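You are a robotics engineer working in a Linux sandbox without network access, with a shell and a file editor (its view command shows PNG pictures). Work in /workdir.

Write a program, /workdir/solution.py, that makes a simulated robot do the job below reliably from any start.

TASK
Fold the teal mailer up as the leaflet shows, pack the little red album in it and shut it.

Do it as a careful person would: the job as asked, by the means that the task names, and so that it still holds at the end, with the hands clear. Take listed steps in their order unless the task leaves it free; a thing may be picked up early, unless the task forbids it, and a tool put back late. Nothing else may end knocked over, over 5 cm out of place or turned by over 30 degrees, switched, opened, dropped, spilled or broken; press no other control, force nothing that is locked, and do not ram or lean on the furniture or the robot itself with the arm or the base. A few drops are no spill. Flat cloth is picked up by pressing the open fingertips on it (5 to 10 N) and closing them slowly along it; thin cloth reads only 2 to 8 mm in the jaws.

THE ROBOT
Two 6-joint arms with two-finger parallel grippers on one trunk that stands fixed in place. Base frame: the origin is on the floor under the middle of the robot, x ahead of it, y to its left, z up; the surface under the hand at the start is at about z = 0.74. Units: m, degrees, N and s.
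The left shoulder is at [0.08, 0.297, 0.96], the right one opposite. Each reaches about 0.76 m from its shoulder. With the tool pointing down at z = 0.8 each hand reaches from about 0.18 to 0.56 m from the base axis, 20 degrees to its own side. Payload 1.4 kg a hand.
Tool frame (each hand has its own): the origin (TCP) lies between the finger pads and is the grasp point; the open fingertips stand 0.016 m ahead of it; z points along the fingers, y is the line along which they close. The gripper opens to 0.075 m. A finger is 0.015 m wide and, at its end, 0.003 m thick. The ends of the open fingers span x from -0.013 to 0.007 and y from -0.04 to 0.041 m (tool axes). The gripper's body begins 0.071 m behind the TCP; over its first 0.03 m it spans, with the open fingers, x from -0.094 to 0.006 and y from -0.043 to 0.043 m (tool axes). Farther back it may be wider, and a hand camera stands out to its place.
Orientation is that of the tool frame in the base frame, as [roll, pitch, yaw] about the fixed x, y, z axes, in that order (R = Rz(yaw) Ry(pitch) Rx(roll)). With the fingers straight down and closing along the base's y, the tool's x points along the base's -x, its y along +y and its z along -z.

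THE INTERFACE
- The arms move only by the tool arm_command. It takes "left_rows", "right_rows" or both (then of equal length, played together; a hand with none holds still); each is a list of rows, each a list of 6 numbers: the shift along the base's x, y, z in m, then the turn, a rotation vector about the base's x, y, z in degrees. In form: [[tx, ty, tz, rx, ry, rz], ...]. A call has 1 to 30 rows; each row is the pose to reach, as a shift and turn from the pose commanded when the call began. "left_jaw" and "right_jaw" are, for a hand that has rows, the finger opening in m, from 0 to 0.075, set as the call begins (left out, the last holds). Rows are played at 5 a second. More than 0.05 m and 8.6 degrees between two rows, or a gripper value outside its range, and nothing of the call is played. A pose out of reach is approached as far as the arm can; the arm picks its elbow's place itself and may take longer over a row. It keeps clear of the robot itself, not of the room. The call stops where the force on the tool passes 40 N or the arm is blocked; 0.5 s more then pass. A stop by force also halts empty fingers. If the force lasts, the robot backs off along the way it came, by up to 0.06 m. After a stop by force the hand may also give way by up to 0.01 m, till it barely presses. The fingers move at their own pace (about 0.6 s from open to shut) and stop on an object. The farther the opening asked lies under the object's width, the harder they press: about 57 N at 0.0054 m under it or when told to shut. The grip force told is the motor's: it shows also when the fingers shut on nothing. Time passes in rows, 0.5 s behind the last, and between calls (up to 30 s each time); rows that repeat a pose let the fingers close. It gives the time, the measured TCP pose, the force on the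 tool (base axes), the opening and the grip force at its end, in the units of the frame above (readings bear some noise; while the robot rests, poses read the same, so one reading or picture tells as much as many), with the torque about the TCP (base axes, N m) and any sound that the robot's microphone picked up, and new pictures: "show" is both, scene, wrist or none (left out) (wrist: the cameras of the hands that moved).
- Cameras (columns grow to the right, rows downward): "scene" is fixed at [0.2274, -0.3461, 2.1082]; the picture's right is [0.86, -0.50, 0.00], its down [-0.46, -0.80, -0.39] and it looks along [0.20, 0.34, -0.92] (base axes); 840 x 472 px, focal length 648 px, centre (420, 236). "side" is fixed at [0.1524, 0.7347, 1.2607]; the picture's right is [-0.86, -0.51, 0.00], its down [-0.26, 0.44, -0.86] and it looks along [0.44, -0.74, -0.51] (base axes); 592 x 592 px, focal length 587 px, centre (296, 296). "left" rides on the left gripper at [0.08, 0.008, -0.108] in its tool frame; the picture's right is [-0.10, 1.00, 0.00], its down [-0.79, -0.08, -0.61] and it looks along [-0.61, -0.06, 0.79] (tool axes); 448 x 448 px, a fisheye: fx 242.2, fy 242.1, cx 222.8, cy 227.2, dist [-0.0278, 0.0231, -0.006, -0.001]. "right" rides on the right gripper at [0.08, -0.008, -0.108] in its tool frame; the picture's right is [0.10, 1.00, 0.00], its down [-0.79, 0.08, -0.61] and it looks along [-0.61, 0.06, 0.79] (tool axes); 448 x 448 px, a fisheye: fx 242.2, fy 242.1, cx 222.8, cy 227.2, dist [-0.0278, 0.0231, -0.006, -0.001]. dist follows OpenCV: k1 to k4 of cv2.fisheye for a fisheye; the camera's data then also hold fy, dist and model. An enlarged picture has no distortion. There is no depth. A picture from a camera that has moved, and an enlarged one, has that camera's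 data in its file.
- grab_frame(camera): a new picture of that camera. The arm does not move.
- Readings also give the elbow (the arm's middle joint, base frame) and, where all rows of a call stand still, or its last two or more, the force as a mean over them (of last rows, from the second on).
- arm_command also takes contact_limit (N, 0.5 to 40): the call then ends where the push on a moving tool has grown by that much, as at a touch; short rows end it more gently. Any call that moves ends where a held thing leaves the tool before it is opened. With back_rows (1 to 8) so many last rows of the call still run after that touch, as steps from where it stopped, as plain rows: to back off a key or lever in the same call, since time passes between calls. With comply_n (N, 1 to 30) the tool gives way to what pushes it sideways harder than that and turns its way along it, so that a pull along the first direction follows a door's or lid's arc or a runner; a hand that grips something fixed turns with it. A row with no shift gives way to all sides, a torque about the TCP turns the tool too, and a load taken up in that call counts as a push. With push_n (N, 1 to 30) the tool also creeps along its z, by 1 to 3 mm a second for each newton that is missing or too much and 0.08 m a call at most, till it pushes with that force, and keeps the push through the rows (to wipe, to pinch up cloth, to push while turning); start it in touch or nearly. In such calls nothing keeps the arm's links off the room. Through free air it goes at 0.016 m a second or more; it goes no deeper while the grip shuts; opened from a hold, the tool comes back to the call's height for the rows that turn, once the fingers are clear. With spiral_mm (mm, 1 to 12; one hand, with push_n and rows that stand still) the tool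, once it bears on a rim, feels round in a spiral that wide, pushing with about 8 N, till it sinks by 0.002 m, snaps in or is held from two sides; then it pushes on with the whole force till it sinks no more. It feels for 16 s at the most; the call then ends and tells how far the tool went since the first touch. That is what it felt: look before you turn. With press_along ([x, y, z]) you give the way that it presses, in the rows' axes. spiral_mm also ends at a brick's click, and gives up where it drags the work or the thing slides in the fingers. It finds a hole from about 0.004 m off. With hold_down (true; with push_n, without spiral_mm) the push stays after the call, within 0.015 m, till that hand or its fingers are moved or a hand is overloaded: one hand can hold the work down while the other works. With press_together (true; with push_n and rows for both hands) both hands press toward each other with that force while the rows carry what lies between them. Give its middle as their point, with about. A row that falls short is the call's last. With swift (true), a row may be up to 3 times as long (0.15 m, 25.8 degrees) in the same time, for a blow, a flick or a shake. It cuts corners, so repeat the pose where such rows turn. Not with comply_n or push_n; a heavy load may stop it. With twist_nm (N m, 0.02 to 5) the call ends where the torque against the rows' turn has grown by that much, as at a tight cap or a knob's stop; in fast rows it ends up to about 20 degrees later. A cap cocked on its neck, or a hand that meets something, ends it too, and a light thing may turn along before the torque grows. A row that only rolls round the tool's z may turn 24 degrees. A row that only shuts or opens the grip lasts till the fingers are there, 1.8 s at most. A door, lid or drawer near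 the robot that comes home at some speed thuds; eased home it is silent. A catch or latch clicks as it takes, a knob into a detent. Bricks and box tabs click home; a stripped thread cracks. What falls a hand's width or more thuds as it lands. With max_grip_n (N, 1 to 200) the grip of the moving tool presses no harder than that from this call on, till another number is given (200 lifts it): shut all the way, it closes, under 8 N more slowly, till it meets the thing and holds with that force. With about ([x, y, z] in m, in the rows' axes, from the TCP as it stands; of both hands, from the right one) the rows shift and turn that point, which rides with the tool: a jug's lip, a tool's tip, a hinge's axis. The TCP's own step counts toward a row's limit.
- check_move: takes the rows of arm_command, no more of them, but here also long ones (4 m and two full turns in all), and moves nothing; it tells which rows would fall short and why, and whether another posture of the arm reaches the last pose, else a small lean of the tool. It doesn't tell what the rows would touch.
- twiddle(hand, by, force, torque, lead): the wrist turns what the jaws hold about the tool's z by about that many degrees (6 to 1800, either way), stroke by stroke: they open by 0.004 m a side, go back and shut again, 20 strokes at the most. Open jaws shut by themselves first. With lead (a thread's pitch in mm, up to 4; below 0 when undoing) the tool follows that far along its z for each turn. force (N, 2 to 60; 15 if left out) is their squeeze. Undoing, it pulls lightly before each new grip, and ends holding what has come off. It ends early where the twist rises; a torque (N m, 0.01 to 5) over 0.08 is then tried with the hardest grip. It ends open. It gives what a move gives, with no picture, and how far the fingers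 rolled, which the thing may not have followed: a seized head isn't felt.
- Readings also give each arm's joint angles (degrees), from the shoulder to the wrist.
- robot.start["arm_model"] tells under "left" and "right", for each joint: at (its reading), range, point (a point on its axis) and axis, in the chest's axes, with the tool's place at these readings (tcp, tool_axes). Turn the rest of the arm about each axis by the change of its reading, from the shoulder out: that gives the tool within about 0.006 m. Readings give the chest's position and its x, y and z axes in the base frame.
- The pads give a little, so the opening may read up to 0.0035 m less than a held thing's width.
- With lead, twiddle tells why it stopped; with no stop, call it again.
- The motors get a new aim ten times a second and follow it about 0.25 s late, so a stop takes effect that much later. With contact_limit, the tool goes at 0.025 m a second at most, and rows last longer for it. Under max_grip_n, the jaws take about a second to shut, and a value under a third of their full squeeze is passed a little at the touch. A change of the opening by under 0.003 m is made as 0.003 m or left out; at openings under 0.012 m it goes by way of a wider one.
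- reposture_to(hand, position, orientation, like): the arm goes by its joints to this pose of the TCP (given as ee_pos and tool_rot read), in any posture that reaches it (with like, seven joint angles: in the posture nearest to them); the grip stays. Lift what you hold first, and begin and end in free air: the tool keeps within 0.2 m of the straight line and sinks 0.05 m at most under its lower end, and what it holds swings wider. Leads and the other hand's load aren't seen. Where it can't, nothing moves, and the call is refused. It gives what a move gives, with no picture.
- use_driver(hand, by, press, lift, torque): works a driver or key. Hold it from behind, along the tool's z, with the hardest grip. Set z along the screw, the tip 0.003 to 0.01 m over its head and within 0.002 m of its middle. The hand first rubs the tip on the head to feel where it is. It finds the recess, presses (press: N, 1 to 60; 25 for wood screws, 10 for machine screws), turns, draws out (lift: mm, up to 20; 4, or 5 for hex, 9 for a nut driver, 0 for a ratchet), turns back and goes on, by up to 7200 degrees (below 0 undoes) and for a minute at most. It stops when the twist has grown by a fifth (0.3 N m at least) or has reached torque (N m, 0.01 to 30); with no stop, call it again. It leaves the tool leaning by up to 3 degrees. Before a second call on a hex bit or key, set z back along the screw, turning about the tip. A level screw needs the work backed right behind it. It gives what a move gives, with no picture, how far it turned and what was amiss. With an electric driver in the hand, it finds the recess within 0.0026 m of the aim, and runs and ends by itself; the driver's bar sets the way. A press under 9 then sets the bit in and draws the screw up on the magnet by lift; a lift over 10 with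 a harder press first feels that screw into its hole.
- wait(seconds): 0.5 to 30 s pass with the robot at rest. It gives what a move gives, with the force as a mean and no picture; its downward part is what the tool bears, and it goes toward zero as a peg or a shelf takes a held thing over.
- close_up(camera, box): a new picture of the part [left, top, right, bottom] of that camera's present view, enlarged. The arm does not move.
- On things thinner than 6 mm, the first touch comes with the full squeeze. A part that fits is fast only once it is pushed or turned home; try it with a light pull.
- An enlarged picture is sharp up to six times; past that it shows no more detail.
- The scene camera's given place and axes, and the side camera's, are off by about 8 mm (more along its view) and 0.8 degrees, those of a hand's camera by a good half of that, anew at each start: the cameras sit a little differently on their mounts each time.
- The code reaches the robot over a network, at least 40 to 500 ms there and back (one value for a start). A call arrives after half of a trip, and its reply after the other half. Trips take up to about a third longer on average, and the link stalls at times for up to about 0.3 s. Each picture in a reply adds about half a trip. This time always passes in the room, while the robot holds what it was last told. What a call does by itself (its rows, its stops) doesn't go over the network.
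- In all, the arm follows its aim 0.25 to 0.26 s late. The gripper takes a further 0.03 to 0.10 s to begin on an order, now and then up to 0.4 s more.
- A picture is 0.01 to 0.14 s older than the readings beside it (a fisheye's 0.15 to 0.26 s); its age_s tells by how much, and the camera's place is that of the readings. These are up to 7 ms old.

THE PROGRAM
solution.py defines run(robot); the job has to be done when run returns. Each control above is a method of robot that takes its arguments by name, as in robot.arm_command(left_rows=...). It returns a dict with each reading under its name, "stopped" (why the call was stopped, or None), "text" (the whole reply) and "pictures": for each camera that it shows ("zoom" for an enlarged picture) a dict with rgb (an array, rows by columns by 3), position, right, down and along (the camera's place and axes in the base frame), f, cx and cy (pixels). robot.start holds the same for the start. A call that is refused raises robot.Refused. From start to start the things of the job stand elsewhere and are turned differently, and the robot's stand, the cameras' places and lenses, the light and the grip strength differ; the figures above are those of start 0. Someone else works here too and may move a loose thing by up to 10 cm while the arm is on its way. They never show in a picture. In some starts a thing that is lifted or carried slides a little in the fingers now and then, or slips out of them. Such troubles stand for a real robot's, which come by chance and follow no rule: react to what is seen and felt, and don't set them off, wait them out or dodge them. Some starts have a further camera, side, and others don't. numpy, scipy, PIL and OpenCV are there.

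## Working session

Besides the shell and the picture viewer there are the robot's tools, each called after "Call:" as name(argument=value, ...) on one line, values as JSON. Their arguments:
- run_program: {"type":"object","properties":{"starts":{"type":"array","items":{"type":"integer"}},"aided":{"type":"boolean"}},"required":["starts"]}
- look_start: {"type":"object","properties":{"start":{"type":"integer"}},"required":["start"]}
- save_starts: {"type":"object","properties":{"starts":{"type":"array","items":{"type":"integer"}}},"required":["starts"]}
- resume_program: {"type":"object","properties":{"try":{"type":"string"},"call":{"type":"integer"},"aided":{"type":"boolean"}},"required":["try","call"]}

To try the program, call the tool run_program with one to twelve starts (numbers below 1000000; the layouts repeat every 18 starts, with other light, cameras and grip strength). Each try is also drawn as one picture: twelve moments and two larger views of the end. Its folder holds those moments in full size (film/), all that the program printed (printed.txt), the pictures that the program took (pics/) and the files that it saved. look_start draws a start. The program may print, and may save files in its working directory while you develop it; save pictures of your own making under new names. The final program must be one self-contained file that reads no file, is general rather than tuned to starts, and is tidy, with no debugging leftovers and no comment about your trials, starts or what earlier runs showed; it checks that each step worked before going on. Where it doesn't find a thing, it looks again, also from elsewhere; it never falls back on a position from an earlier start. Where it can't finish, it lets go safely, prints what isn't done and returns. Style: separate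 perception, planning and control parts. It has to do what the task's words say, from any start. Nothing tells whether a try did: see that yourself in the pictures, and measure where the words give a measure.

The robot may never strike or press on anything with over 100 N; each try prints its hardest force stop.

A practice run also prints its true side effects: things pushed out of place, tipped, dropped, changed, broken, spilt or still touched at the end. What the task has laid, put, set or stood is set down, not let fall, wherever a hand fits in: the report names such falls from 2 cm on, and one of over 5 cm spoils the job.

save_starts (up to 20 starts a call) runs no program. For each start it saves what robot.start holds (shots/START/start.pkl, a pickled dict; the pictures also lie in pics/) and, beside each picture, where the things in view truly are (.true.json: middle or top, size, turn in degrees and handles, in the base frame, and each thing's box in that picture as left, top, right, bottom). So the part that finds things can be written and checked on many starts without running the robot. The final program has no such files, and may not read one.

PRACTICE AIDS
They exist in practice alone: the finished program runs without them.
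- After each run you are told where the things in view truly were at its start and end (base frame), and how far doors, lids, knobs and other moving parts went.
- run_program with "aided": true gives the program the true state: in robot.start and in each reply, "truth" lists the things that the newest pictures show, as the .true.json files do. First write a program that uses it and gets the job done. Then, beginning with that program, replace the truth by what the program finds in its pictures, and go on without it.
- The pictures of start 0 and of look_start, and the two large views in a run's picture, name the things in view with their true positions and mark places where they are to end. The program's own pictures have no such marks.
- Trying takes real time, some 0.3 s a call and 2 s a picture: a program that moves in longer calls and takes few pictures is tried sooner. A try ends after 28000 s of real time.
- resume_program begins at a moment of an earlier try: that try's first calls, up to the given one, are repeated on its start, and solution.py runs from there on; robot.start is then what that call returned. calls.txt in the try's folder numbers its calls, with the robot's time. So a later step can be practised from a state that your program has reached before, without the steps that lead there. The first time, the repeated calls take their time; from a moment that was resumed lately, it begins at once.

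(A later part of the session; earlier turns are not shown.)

View /tmp/ends172.png

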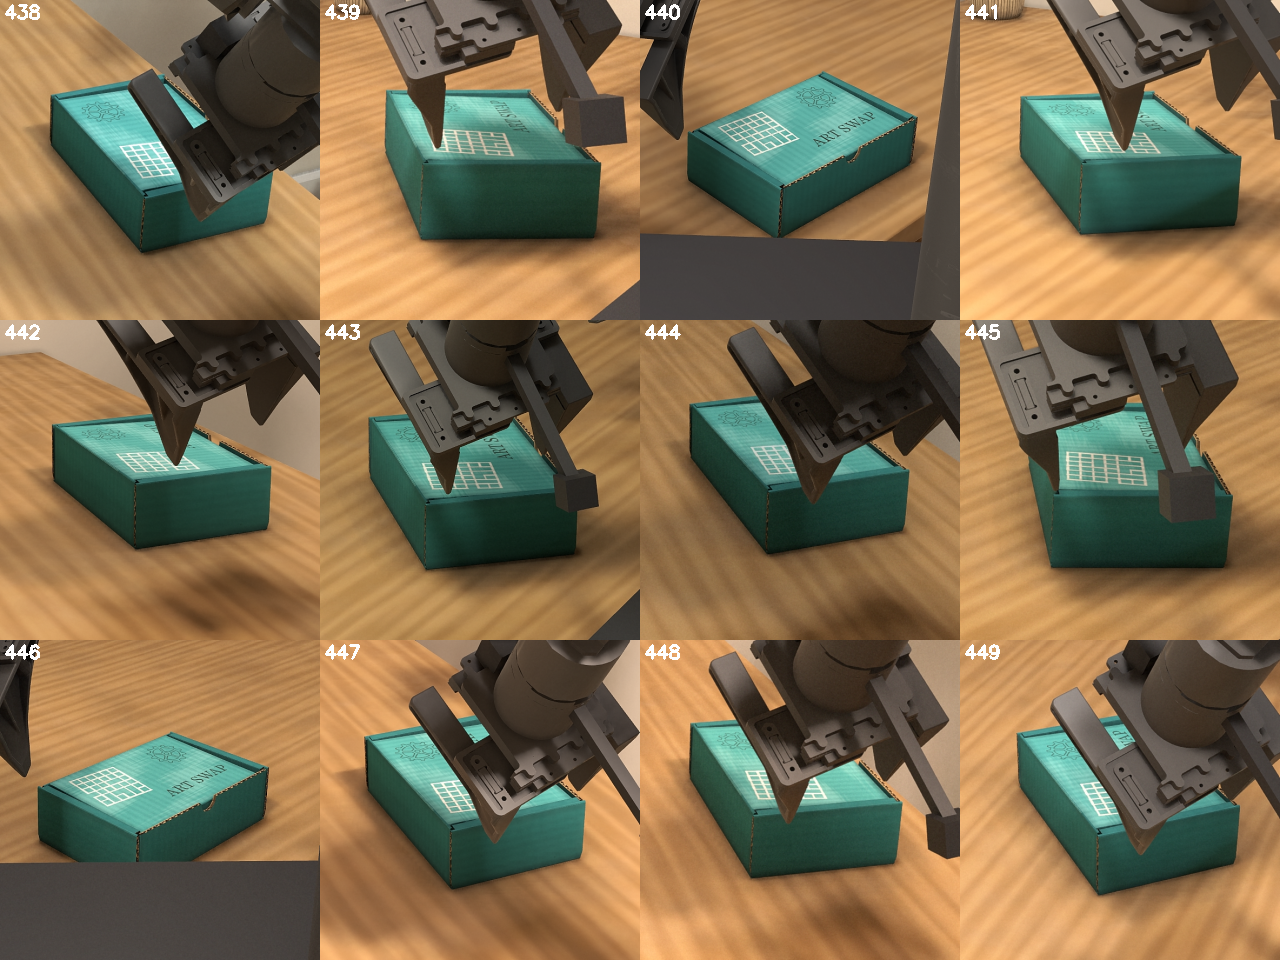

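```bash
cd /workdir && sed -n 200,760p solution.py
```

```text
    def own(self, point):
        return (point - self.origin) @ self.axes

    def spot(self, panel, x, y, z=CARD / 2):
        """Where a point of the flat blank is now, in the mailer's own frame."""
        R, t = self.frames()[panel]
        return self.own(R @ vec(x, y, z) + t)

    def frames(self):
        """Rotation and shift that carry each panel from the flat blank into the base frame."""
        frames = {"base": (self.axes, self.origin)}
        for name in HINGES:
            parent, point, out, _ = PANELS[name]
            (Rp, tp), pivot, R = frames[parent], vec(*point, CARD / 2), turn(cross(out, EZ) * self[name])
            frames[name] = (Rp @ R, tp + Rp @ (pivot - R @ pivot))
        return frames

    def stacked(self):
        R, t = zip(*self.frames().values())
        return np.array(R), np.array(t)

    def cloud(self):
        grid = np.mgrid[-210:210:6, -115:275:6, 1.5:2].reshape(3, -1).T
        grid = grid[panel_at(grid) >= 0]
        points, panel = np.vstack([grid, RIM.point]), np.r_[panel_at(grid), RIM.panel]
        R, t = self.stacked()
        return np.einsum("nij,nj->ni", R[panel], points) + t[panel]


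def flat_mailer(x, y, yaw):
    return Mailer(dict.fromkeys(POSE + HINGES, 0.0), x=x, y=y, z=TABLE, yaw=yaw)


ALBUM_SIZE = vec(56, 90, 22)
Album = namedtuple("Album", "centre yaw")


def album_corners(album):
    """The four upper corners, then the four lower ones."""
    signs = np.array([(x, y, z) for z in (1, -1) for x, y in ((1, 1), (-1, 1), (-1, -1), (1, -1))])
    return (signs * ALBUM_SIZE / 2) @ turn(EZ * album.yaw).T + album.centre


HANDS = ("left", "right")
SIDE = {"left": -1, "right": 1}
OTHER = {"left": "right", "right": "left"}
SHOULDER = {"left": vec(60, 300, 960), "right": vec(60, -300, 960)}
LIMITS = np.array([[-140, 140], [-88, 118], [22, 175], [-88, 88], [-88, 88], [-118, 118.0]])
UPPER_ARM, FOREARM, WRIST, ELBOW_BEND = 264.0, 252.2, 74.1, 13.76
WRIST_TO_TCP = vec(44, 0, 166.2)
TIP = vec(-2, 0, 15.5)
BACKLASH = vec(0.17, 0.1, 0.1, 0.1, 0.1, 0.1)

Pose = namedtuple("Pose", "p R force", defaults=[ZERO])


def joints(hand, pose):
    """Azimuth, shoulder, elbow, wrist pitch, wrist yaw and roll. Too far a pose gives an elbow beyond its limit."""
    wrist = pose.p - pose.R @ WRIST_TO_TCP - SHOULDER[hand]
    heading = azimuth(wrist)
    R = turn(-EZ * heading) @ pose.R
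    pitch = np.degrees(np.arctan2(R[0, 2], R[2, 2])) % 360
    out, up = np.hypot(*wrist[:2]) - 20 - WRIST * sin(pitch), wrist[2] - WRIST * cos(pitch)
    c = (out ** 2 + up ** 2 - UPPER_ARM ** 2 - FOREARM ** 2) / (2 * UPPER_ARM * FOREARM)
    elbow = np.degrees(np.arccos(max(c, -1)) if c < 1 else 1 - c)
    bend = max(elbow, LIMITS[2, 0] - ELBOW_BEND)
    shoulder = azimuth((up, out)) - azimuth((UPPER_ARM + FOREARM * cos(bend), FOREARM * sin(bend)))
    x = vec(cos(pitch), 0, -sin(pitch))
    return vec(heading, shoulder, elbow + ELBOW_BEND, pitch - shoulder - bend - ELBOW_BEND,
               np.degrees(np.arcsin(np.clip(R[1, 2], -1, 1))), azimuth((R[:, 0] @ x, R[:, 0] @ cross(R[:, 2], x))))


def linkage(hand, q):
    """The tool's pose, and a point and the axis of each joint."""
    pitch = q[1] + q[2] + q[3]
    links = [vec(sin(a), 0, cos(a)) for a in (q[1], q[1] + q[2] - ELBOW_BEND, pitch)]
    points = np.cumsum([ZERO, 20 * EX, UPPER_ARM * links[0], FOREARM * links[1], WRIST * links[2], ZERO], 0)
    z, x0 = links[2] * cos(q[4]) + EY * sin(q[4]), vec(cos(pitch), 0, -sin(pitch))
    x = x0 * cos(q[5]) + cross(z, x0) * sin(q[5])
    A = turn(EZ * q[0])
    R, points = A @ np.array([x, cross(z, x), z]).T, points @ A.T + SHOULDER[hand]
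    return Pose(points[4] + R @ WRIST_TO_TCP, R), points, np.array([EZ, EY, EY, EY, -x0, z]) @ A.T


def margin(hand, pose):
    """Degrees from the nearest joint limit."""
    q = joints(hand, pose)
    return min((q - LIMITS[:, 0]).min(), (LIMITS[:, 1] - q).min())


class ArmErrors:
    """How an arm differs from its readings: joint zeros, shift and tilt of its foot, seat of its camera."""

    USUAL = vec(0, 1, 0, 0, 0, 0, 0, 0, 0, 0, -1, 0, 0, 0, 0, 0, 0)
    SPREAD = vec(0.6, 0.8, 0.5, 2, 2, 2, 8, 5, 5, 0.4, 0.4, 5, 5, 5, 0.5, 0.5, 0.5)

    def __init__(self, hand, values=np.zeros(17)):
        self.hand, self.zeros, self.shift, self.seat = hand, values[:6], values[6:9], values[11:]
        self.tilt = turn([*values[9:11], 0])

    def true_pose(self, reading, travel):
        """travel holds the sign of each joint's last motion."""
        q = joints(self.hand, reading)
        read, true = linkage(self.hand, q)[0], linkage(self.hand, q + self.zeros - BACKLASH * travel)[0]
        p, R = reading.p + true.p - read.p, true.R @ read.R.T @ reading.R
        return Pose(self.tilt @ (p - SHOULDER[self.hand]) + SHOULDER[self.hand] + self.shift, self.tilt @ R)

    def read_joints(self, pose):
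        p = self.tilt.T @ (pose.p - self.shift - SHOULDER[self.hand]) + SHOULDER[self.hand]
        return joints(self.hand, Pose(p, self.tilt.T @ pose.R)) - self.zeros

    def true_camera(self, position, axes, reading, travel):
        true = self.true_pose(reading, travel)
        R = true.R @ reading.R.T
        return true.p + R @ (position - reading.p + axes @ self.seat[:3]), R @ axes @ turn(self.seat[3:])


def block(near, far, step):
    """Points on the frustum between two rectangles, each given as x0, x1, y0, y1, z."""
    points, layers = [], np.linspace(near, far, int(abs(near[4] - far[4]) / step) + 2)
    for x0, x1, y0, y1, z in layers:
        for x in np.linspace(x0, x1, int((x1 - x0) / step) + 2):
            points += [(x, y, z) for y in np.linspace(y0, y1, int((y1 - y0) / step) + 2)
                       if x in (x0, x1) or y in (y0, y1) or z in (near[4], far[4])]
    return np.array(points)


def tube(a, b, radius, step=16):
    around = np.linspace(0, 360, max(3, int(6.3 * radius / step)), endpoint=False)
    ring = np.c_[cos(around), sin(around), 0 * around] @ frame(b - a, vec(3, 5, 8)).T * radius
    return np.vstack([(np.linspace(a, b, int(norm(b - a) / step) + 2)[:, None] + ring).reshape(-1, 3), a, b])


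FINGER = np.vstack([block((-8, 5, 0, 2.5, 16), (-35, 6, 0, 11, -20), 8), block((-35, 6, 0, 11, -20), (-60, 6, 0, 26, -48), 14),
                    block((-60, 6, 0, 26, -48), (-94, 6, 0, 26, -58), 16), block((-94, 6, 0, 26, -58), (-94, 6, 0, 26, -75), 18)])
PALM = np.vstack([block((-94, 6, -43, 43, -71), (-94, 6, -43, 43, -95), 16), tube(vec(-44, 0, -90), vec(-44, 0, -195), 30),
                  block((70, 98, -20, 20, -100), (70, 98, -20, 20, -130), 15), tube(vec(-15, 0, -140), vec(80, 0, -120), 7),
                  block((-95, -70, -12, 12, -95), (-95, -70, -12, 12, -125), 15)])


def hand_points(pose, opening):
    finger = FINGER + EY * opening / 2
    return np.vstack([finger, finger * [1, -1, 1], PALM]) @ pose.R.T + pose.p


def wrist_points(hand, pose):
    _, points, axes = linkage(hand, joints(hand, pose))
    return np.vstack([tube(points[4] + 20 * axes[4], points[4] + 85 * axes[4], 32),
                      tube(points[3] + 40 * axes[4], points[4] + 40 * axes[4], 35),
                      tube(points[3] - 35 * axes[3], points[3] + 35 * axes[3], 35), tube(points[2], points[3], 35, 25)])


def trunk_gap(points):
    """Least distance to the plate that carries the arms."""
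    outside = np.maximum(np.maximum(vec(-100, -390, 850) - points, points - vec(135, 390, 895)), 0)
    return np.linalg.norm(outside, axis=1).min()


# ----------------------------------------------------------------------------------------------------
# Perception
# ----------------------------------------------------------------------------------------------------

TEAL, WOOD = 0.62, 0.17


class View:
    """A picture with its camera. tint is 0 on the table, about 0.3 on grey things and 1 on teal card."""

    def __init__(self, picture):
        self.data = picture
        self.position = 1000 * np.array(picture["position"], float)
        self.axes = frame(picture["along"], np.array(picture["right"], float))
        self.rgb = cv2.GaussianBlur(np.asarray(picture["rgb"], "f4"), (0, 0), 0.8) + 6
        self.size = self.rgb.shape[:2]
        tint = np.log((self.rgb[..., 1] + self.rgb[..., 2]) / 2 / self.rgb[..., 0])
        wood = tint[(tint < -0.27) & (tint > -0.75) & (self.rgb[..., 0] > 90)]
        self.table_tint = float(np.median(wood)) if wood.size > 500 else -0.5
        self.tint = np.where(self.rgb.max(2) > 20, tint - self.table_tint, 0.35).astype("f4")
        evidence = (self.tint > TEAL).astype("f4") - (self.tint < WOOD)
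        self.evidence = cv2.resize(evidence, None, fx=0.25, fy=0.25, interpolation=cv2.INTER_AREA)
        self.scale = 1.0

    def move(self, offset):
        """Shift (mm) and turn (degrees) the camera in its own axes."""
        self.position, self.axes = self.position + self.axes @ offset[:3], self.axes @ turn(offset[3:])

    def project(self, points, offset=None):
        d = self.data
        c = (points - self.position) @ self.axes
        if offset is not None:
            c = (c - offset[:3]) @ turn(offset[3:])
        if d.get("dist") is None:
            xy = c[..., :2] / np.maximum(c[..., 2:], 1.0)
        else:
            r = np.hypot(c[..., :1], c[..., 1:2]) + 1e-9
            a = np.arctan2(r, c[..., 2:])
            xy = c[..., :2] / r * a * np.polyval([*d["dist"][::-1], 1], np.minimum(a, 1.5) ** 2)
        return xy * [d["f"], d.get("fy") or d["f"]] + [d["cx"] - 0.5, d["cy"] - 0.5]

    def red(self):
        r, g, b = self.rgb.transpose(2, 0, 1)
        return cv2.morphologyEx(((g - b < 0.3 * (r - b)) & (self.tint < 0)).astype("u1"), cv2.MORPH_OPEN, np.ones((2, 2)))

    def density(self, points):
        """Pixels per millimetre."""
        return self.data["f"] / np.linalg.norm(points - self.position, axis=-1)


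def sample(image, pixels, outside):
    pixels = pixels.astype("f4")
    return cv2.remap(image, pixels[..., 0], pixels[..., 1], cv2.INTER_LINEAR, borderValue=outside)


def painted(polygons, shape, scale=1.0):
    mask = np.zeros(shape, "u1")
    for polygon in polygons:
        cv2.fillPoly(mask, [np.clip((polygon + 0.5) * scale * 8 - 4, -30000, 30000).astype("i4")], 1, shift=3)
    return mask


def by_panel(pixels):
    return np.split(pixels, np.flatnonzero(np.diff(RIM.panel)) + 1)


def rim_points(stacked, lift=0.0, chosen=slice(None), out=0.0):
    """Outline points in the base frame, lift mm above the middle of the card and out mm beyond the edge."""
    R, t = stacked
    panel = RIM.panel[chosen]
    local = RIM.point[chosen] + out * RIM.normal[chosen] + np.multiply.outer(lift, EZ)
    return np.einsum("nij,nj->ni", R[panel], local) + t[panel]


def unhidden(stacked, points, eye):
    """Which of the points no panel hides from the eye."""
    R, t = stacked
    near = np.einsum("pji,pnj->pni", R, points - t[:, None]) - EZ * CARD / 2
    far = (np.einsum("pji,pj->pi", R, eye - t) - EZ * CARD / 2)[:, None]
    hit = near + (far - near) * (near[..., 2:] / (near[..., 2:] - far[..., 2:] + 1e-9))
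    crossed = (near[..., 2] * far[..., 2] < 0) & (np.abs(near[..., 2]) > 0.5)
    return ~(crossed & (panel_at(hit) == np.arange(len(R))[:, None])).any(0)


Matches = namedtuple("Matches", "chosen lift target normal density")


def rim_profiles(view, stacked, offset, lift):
    """Pixels of the outline points, outward normals in the picture, pixels per mm, and which points can be used."""
    points = rim_points(stacked, lift)
    pixels, density = view.project(points, offset), view.density(points)
    along = pixels - np.roll(pixels, 1, 0)
    length = np.linalg.norm(along, axis=1)
    normal = along[:, ::-1] * [1, -1] / (length[:, None] + 1e-9)
    outward = view.project(rim_points(stacked, lift, out=1.0), offset) - pixels
    normal *= np.where(np.sum(normal * outward, 1) < 0, -1, 1)[:, None]
    inside = ((pixels > 0) & (pixels < view.size[::-1])).all(1)
    return pixels, normal, density, inside & ~RIM.corner & (length > density)


def match_silhouette(view, stacked, offset, reach):
    """Pair points of the model's silhouette with the edge of the teal, looking up to reach mm away."""
    R, t = stacked
    lift = (np.sign(np.einsum("ni,ni->n", R[:, :, 2], view.position - t) - CARD / 2) * CARD / 2)[RIM.panel]
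    pixels, normal, density, usable = rim_profiles(view, stacked, offset, lift)
    beside = sample(painted(by_panel(pixels), view.size), pixels[:, None] + normal[:, None] * vec(2.5, 5)[:, None], 1)
    chosen = np.flatnonzero(usable & (beside.max(1) == 0))
    if not chosen.size:
        return None
    pixels, normal, density = pixels[chosen], normal[chosen], density[chosen]
    half = int(min(60, reach * density.max())) + 6
    steps = np.arange(-half, half + 1.0)
    line = pixels[:, None] + normal[:, None] * steps[:, None]
    tint = sample(view.tint, line, 0.35)
    teal = tint > TEAL
    edge = np.zeros_like(teal)
    edge[:, 5:-6] = teal[:, 4:-7] & teal[:, 5:-6] & ~teal[:, 6:-5] & ~teal[:, 7:-4] & ~teal[:, 9:-2]
    rows, k = np.arange(len(chosen)), np.argmin(np.where(edge, np.abs(steps), 1e3), 1).clip(5, len(steps) - 7)
    window = line[rows[:, None], k[:, None] + np.arange(-2, 5)]
    colour = sample(view.rgb, window, 0)
    level = (colour[..., 1] + colour[..., 2]) / 2 - colour[..., 0] * np.exp(view.table_tint + 0.5)
    shift = steps[k] - 2.5 + np.clip((level - level[:, -1:]) / (level[:, :1] - level[:, -1:] + 1e-3), 0, 1).sum(1)
    bright = colour[:, -1].min(1) > 110
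    unshaded = (tint[rows, k + 4] < WOOD) | (shift > 1.5) | (bright & (reach < 10))
    framed = ((window[:, -1] > 1) & (window[:, -1] < np.subtract(view.size[::-1], 2))).all(1)
    good = edge[rows, k] & (np.abs(shift) < reach * density + 1) & unshaded & framed
    return Matches(chosen[good], lift[chosen[good]], (pixels + normal * shift[:, None])[good], normal[good], density[good])


def match_cut_edges(view, stacked, offset, reach):
    """Pair cut edges that face the camera with brown lines that have teal on both sides."""
    pixels, normal, density, usable = rim_profiles(view, stacked, offset, 0.0)
    points = rim_points(stacked)
    width = np.abs(np.sum((view.project(rim_points(stacked, CARD), offset) - pixels) * normal, 1))
    facing = np.sum((rim_points(stacked, out=1.0) - points) * (view.position - points), 1) > 0
    chosen = np.flatnonzero(usable & RIM.cut & facing & (width > 1.5) & (width < 24))
    chosen = chosen[unhidden(stacked, rim_points(stacked, 0.0, chosen, 1.0), view.position)]
    if not chosen.size:
        return None
    pixels, normal, density = pixels[chosen], normal[chosen], density[chosen]
    pace = np.maximum(width[chosen], 3) / 4
    half = int(min(50, (reach * density / pace).max())) + 6
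    steps = np.arange(-half, half + 1.0) * pace[:, None]
    line = pixels[:, None] + normal[:, None] * steps[..., None]
    sideways = (normal[:, ::-1] * [1, -1] * density[:, None])[:, None]
    tint = np.mean([sample(view.tint, line + sideways * s, 0.35) for s in (-2, 0, 2)], 0)
    flanks = np.minimum(np.roll(tint, 4, 1), np.roll(tint, -4, 1))
    dip = np.where(flanks > TEAL, flanks - (tint + np.roll(tint, 1, 1) + np.roll(tint, -1, 1)) / 3, 0)
    peak = (dip > 0.3) & (dip >= np.roll(dip, 1, 1)) & (dip >= np.roll(dip, -1, 1))
    peak[:, :4] = peak[:, -4:] = False
    rows, k = np.arange(len(chosen))[:, None], np.argmin(np.where(peak, np.abs(steps), 1e3), 1).clip(4, 2 * half - 4)[:, None]
    window = k + np.arange(-3, 4)
    depth = np.maximum(flanks[rows, k] - tint[rows, window], 1e-3)
    shift = (depth * steps[rows, window]).sum(1) / depth.sum(1)
    good = peak[rows, k][:, 0] & (np.abs(shift) < reach * density + 1)
    return Matches(chosen[good], np.zeros(good.sum()), (pixels + normal * shift[:, None])[good], normal[good], density[good])


Fit = namedtuple("Fit", "box offsets information agreeing")


def fit_edges(views, box, spread, camera_spread=None, reaches=(12, 12, 8, 8, 5, 5, 3, 3), start=None):
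    """Fit the entries of box named in spread to the card's edges; with camera_spread also each camera's offset."""
    names = list(spread)
    cameras = np.tile(np.repeat(camera_spread, 3), len(views)) if camera_spread else np.zeros(0)
    prior, sigma = np.r_[[box[n] for n in names], 0 * cameras], np.r_[list(spread.values()), cameras]
    x = np.r_[[(start or box)[n] for n in names], 0 * cameras]

    def unpack(x):
        return box.but(zip(names, x)), list(x[len(names):].reshape(-1, 6)) or [None] * len(views)

    def misfit(x, pairs):
        model, offsets = unpack(x)
        stacked = model.stacked()
        return np.concatenate([np.zeros(0)] + [
            np.sum((views[i].project(rim_points(stacked, m.lift, m.chosen), offsets[i]) - m.target) * m.normal, 1) / m.density
            for i, m in pairs])

    for reach in reaches:
        model, offsets = unpack(x)
        stacked = model.stacked()
        pairs = [(i, m) for i, view in enumerate(views) for match in (match_silhouette, match_cut_edges)
                 if (m := match(view, stacked, offsets[i], reach))]
        error = misfit(x, pairs)
        J = np.array([misfit(x + 0.01 * e, pairs) - error for e in np.eye(len(x))]).T / 0.01
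        step = np.zeros(len(x))
        for _ in range(4):
            weight = 0.3 / (1 + ((error + J @ step) / (reach / 3)) ** 2) / max(1, reach / 5) ** 2
            information = J.T @ (J * weight[:, None]) + np.diag(sigma ** -2.0)
            step = -np.linalg.solve(information, J.T @ (weight * error) + (x - prior) / sigma ** 2)
        x = x + step
    return Fit(*unpack(x), information, int((np.abs(error + J @ step) < 1.5).sum()))


def overlap(views, box):
    """Area in square millimetres of teal under the model's silhouette, less that of bare table."""
    points = rim_points(box.stacked())
    return sum(16 * float(view.evidence[painted(by_panel(view.project(points)), view.evidence.shape, 0.25) > 0].sum())
               / view.scale ** 2 for view in views)


def search(score, values, spread, rounds=(1.0, 0.5, 0.25)):
    """Improve the dict of values one entry at a time, with steps in proportion to its spread."""
    best = score(values)
    for scale in rounds:
        for name, sigma in spread.items():
            centre = values
            for k in (-2, -1, 1, 2):
                trial = {**centre, name: centre[name] + k * scale * sigma}
                if (merit := score(trial)) > best:
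                    best, values = merit, trial
    return values


def best_fit(views, fits):
    """The tuck flap stays folded past square only where the front wall holds it, so other such fits come last."""
    return max(fits, key=lambda fit: (fit.box["tuck"] < 92 or fit.box["lid"] > 62, fit.agreeing + overlap(views, fit.box) / 30))


def bare_share(views, box):
    """How much of the model's silhouette lies on bare table rather than on teal."""
    points = rim_points(box.stacked())
    under = np.concatenate([view.evidence[painted(by_panel(view.project(points)), view.evidence.shape, 0.25) > 0] for view in views])
    return (under < -0.5).sum() / max(1, (np.abs(under) > 0.5).sum())


def fit_mailer(views, box, spread):
    """Refine the expected state: roughly by areas where it is very uncertain, then by edges."""
    rough = {name: sigma for name, sigma in spread.items() if sigma >= (6 if name in POSE else 8)}
    start = search(lambda m: overlap(views, Mailer(m)) - 60 * sum(((m[n] - box[n]) / s) ** 2 for n, s in rough.items()),
                   box, rough, (1.0, 0.7, 0.5, 0.25))
    return best_fit(views, [fit_edges(views, box, spread, start=guess) for guess in ([box, start] if rough else [box])])


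def relocate(views, box):
    """The place where the mailer fits best, if it has been moved as it is."""
    return Mailer(search(lambda m: overlap(views, Mailer(m)), box, dict(x=30, y=30, yaw=12), (1, 1, 0.5, 0.5, 0.25, 0.12)))


def top_view(view, image, height, step, outside=0):
    """The picture laid onto a level plane; rows run along x from 0, columns along y from -600."""
    grid = np.mgrid[0:1000:step, -600:600:step, height:height + 1][..., 0].transpose(1, 2, 0)
    return sample(image, view.project(grid), outside)


def find_flat_mailer(views, step=5):
    """Best place of the flat blank on the table, and the share of it that is seen as teal."""
    seen = np.clip(sum(top_view(v, (v.tint > TEAL).astype("f4") - (v.tint < WOOD), TABLE + CARD, step) for v in views), -1, 1)
    found = []
    for yaw in range(-250, 110, 4):
        outline = rim_points(flat_mailer(0, 0, yaw).stacked())[:, 1::-1] / step + 60
        shape = painted(by_panel(outline), (121, 121)).astype("f4")
        _, best, _, (column, row) = cv2.minMaxLoc(cv2.filter2D(seen, -1, shape / shape.sum(), borderType=cv2.BORDER_CONSTANT))
        found.append((best, row * step, column * step - 600, yaw))
    share, x, y, yaw = max(found)
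    return flat_mailer(x, y, yaw), share


def find_album(views, floor=TABLE):
    """The album lying flat at that height, or None."""
    reds = [view.red() for view in views]
    top = floor + ALBUM_SIZE[2]
    candidates = []
    for view, red in zip(views, reds):
        seen = cv2.morphologyEx(top_view(view, red, top, 2), cv2.MORPH_CLOSE, np.ones((5, 5)))
        for contour in cv2.findContours(seen, cv2.RETR_EXTERNAL, cv2.CHAIN_APPROX_SIMPLE)[0]:
            (column, row), (a, b), angle = cv2.minAreaRect(contour)
            if 15 < min(a, b) and max(a, b) < 70:
                candidates.append((cv2.contourArea(contour), dict(x=2 * row, y=2 * column - 600, yaw=-angle + (90 if a < b else 0))))
    if not candidates:
        return None
    guesses = [guess for _, guess in sorted(candidates, key=lambda candidate: -candidate[0])[:3]]

    def album(values):
        return Album(vec(values["x"], values["y"], top - ALBUM_SIZE[2] / 2), values["yaw"])

    def patch(view, red, values):
        """Red around the album's place, with the print on its cover filled in."""
        near = painted([view.project(album(values).centre + 90 * np.array([bearing(a) for a in range(0, 360, 30)]))], view.size)
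        points = cv2.findNonZero(red & near)
        return np.zeros_like(red) if points is None else painted([cv2.convexHull(points)[:, 0]], view.size)

    def score(values, patches):
        total = 0
        for view, red in zip(views, patches):
            corners = view.project(album_corners(album(values))).astype("f4")
            cover, body = painted([corners[:4]], view.size) > 0, painted([cv2.convexHull(corners)[:, 0]], view.size) > 0
            bare = cover & (red == 0) & (view.tint < WOOD)
            total += (int(red[body].sum()) + 0.2 * int(red[cover].sum()) - int(bare.sum())) / view.density(album(guesses[0]).centre) ** 2
        return total

    results = []
    for guess in guesses:
        patches = [patch(view, red, guess) for view, red in zip(views, reds)]
        values = search(lambda v: score(v, patches), guess, dict(x=6, y=6, yaw=10), (1, 0.5, 0.25, 0.12, 0.06))
        results.append((score(values, patches), values))
    merit, values = max(results, key=lambda result: result[0])
    return album(values) if merit > 2500 else None


Sighting = namedtuple("Sighting", "reading travel nominal position axes weight")


def sight_camera(view, box):
    """Where the camera truly is, judged by the flat mailer, with the weight of that finding; None if it is not seen."""
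    fit = fit_edges([view], box, {}, (12, 4), (35, 35, 25, 25, 15, 15, 8, 8, 5, 3, 3))
    if fit.agreeing < 90:
        return None
    view.move(fit.offsets[0])
    covariance = np.linalg.inv(fit.information) + np.diag(np.repeat([0.4, 0.07], 3) ** 2)
    return view.position, view.axes, np.linalg.cholesky(np.linalg.inv(covariance)).T


def solve_arm_errors(sightings, box):
    """Errors of both arms, and the mailer's place, that explain the sightings of each hand's camera."""
    def placed(x):
        return box.but(x=box["x"] + x[0], y=box["y"] + x[1], yaw=box["yaw"] + x[2])

    def errors(x):
        return {hand: ArmErrors(hand, ArmErrors.USUAL + values) for hand, values in zip(HANDS, np.split(x[3:], 2))}

    def misfit(x):
        moved, rows = placed(x), []
        R = box.axes @ moved.axes.T
        for hand, arm in errors(x).items():
            for s in sightings[hand]:
                position, axes = arm.true_camera(*s.nominal, s.reading, s.travel)
                shift = R @ (position - moved.origin) + box.origin - s.position
                rows.append(s.weight @ np.r_[shift @ s.axes, turn_of(s.axes.T @ R @ axes)])
        return np.r_[np.concatenate(rows), x / spread]

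    spread = np.r_[20, 20, 3, ArmErrors.SPREAD, ArmErrors.SPREAD]
    rough = least_squares(misfit, np.zeros(len(spread)), x_scale=spread, max_nfev=15, ftol=1e-3)
    solution = least_squares(misfit, rough.x, x_scale=spread, loss="soft_l1", f_scale=2.0, max_nfev=30, ftol=1e-4)
    return errors(solution.x), placed(solution.x), float(np.median(np.abs(solution.fun)))


# ----------------------------------------------------------------------------------------------------
# Planning
# ----------------------------------------------------------------------------------------------------


def tool(lean, toward, x_heading):
    """Fingers down, then leaned so that they point toward one azimuth; the tool's x began along the other."""
    return turn(cross(bearing(toward), EZ) * lean) @ frame(-EZ, bearing(x_heading))


def hand_tool(hand, lean, toward, x_heading):
    """As tool for the right hand, mirrored for the left."""
    return tool(lean, toward, x_heading) if hand == "right" else tool(lean, 180 - toward, 180 - x_heading)


def pad(opening):
    """The end of the finger on the tool's y side; a negative opening gives the other one."""
    return vec(-2, opening / 2, 16)


def at(box, point, R, tip=TIP, force=ZERO):
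    """The pose with its tip at a point; point, orientation and force are in the mailer's frame."""
    R = box.axes @ R
    return Pose(box.origin + box.axes @ np.asarray(point, float) - R @ tip, R, box.axes @ np.asarray(force, float))


def reach_out(hand, point, lean, force=ZERO):
    """Fingertips at a point of the base frame, leaning away from the hand's shoulder."""
    out = azimuth(point - SHOULDER[hand])
    R = tool(lean, out, out + 180)
    return Pose(point - R @ TIP, R, np.asarray(force, float))


def drawn_back(pose, distance):
    return Pose(pose.p - pose.R[:, 2] * distance, pose.R)


def shifted(pose, shift):
    return Pose(pose.p + shift, pose.R, pose.force)


def landing(pose):
    """The last millimetres down to a pose that bears on something, slowly, and only then its force."""
    return [Pose(pose.p + up * EZ, pose.R) for up in (12, 8, 4, 0)] + [pose]


def halfway(hand, start, goal):
    """Between two poses, turned the way round that the joints allow."""
    return Pose((start.p + goal.p) / 2, linkage(hand, (joints(hand, start) + joints(hand, goal)) / 2)[0].R)


def above_table(pose, opening):
    """Raised as far as is needed to keep the hand off the table."""
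    return shifted(pose, max(0, TABLE + 7 - hand_points(pose, opening)[:, 2].min()) * EZ)


def rest_pose(hand):
    return reach_out(hand, vec(260, -400 * SIDE[hand], 905), 0)


class Pinch(namedtuple("Pinch", "panel x y heading flip z", defaults=[CARD / 2])):
    """A grip on a panel: place of the TCP and heading of the fingers in the flat blank; flip is the side of the tool's y."""

    def pose(self, box, force=ZERO):
        R, t = box.frames()[self.panel]
        z, y = bearing(self.heading), self.flip * EZ
```

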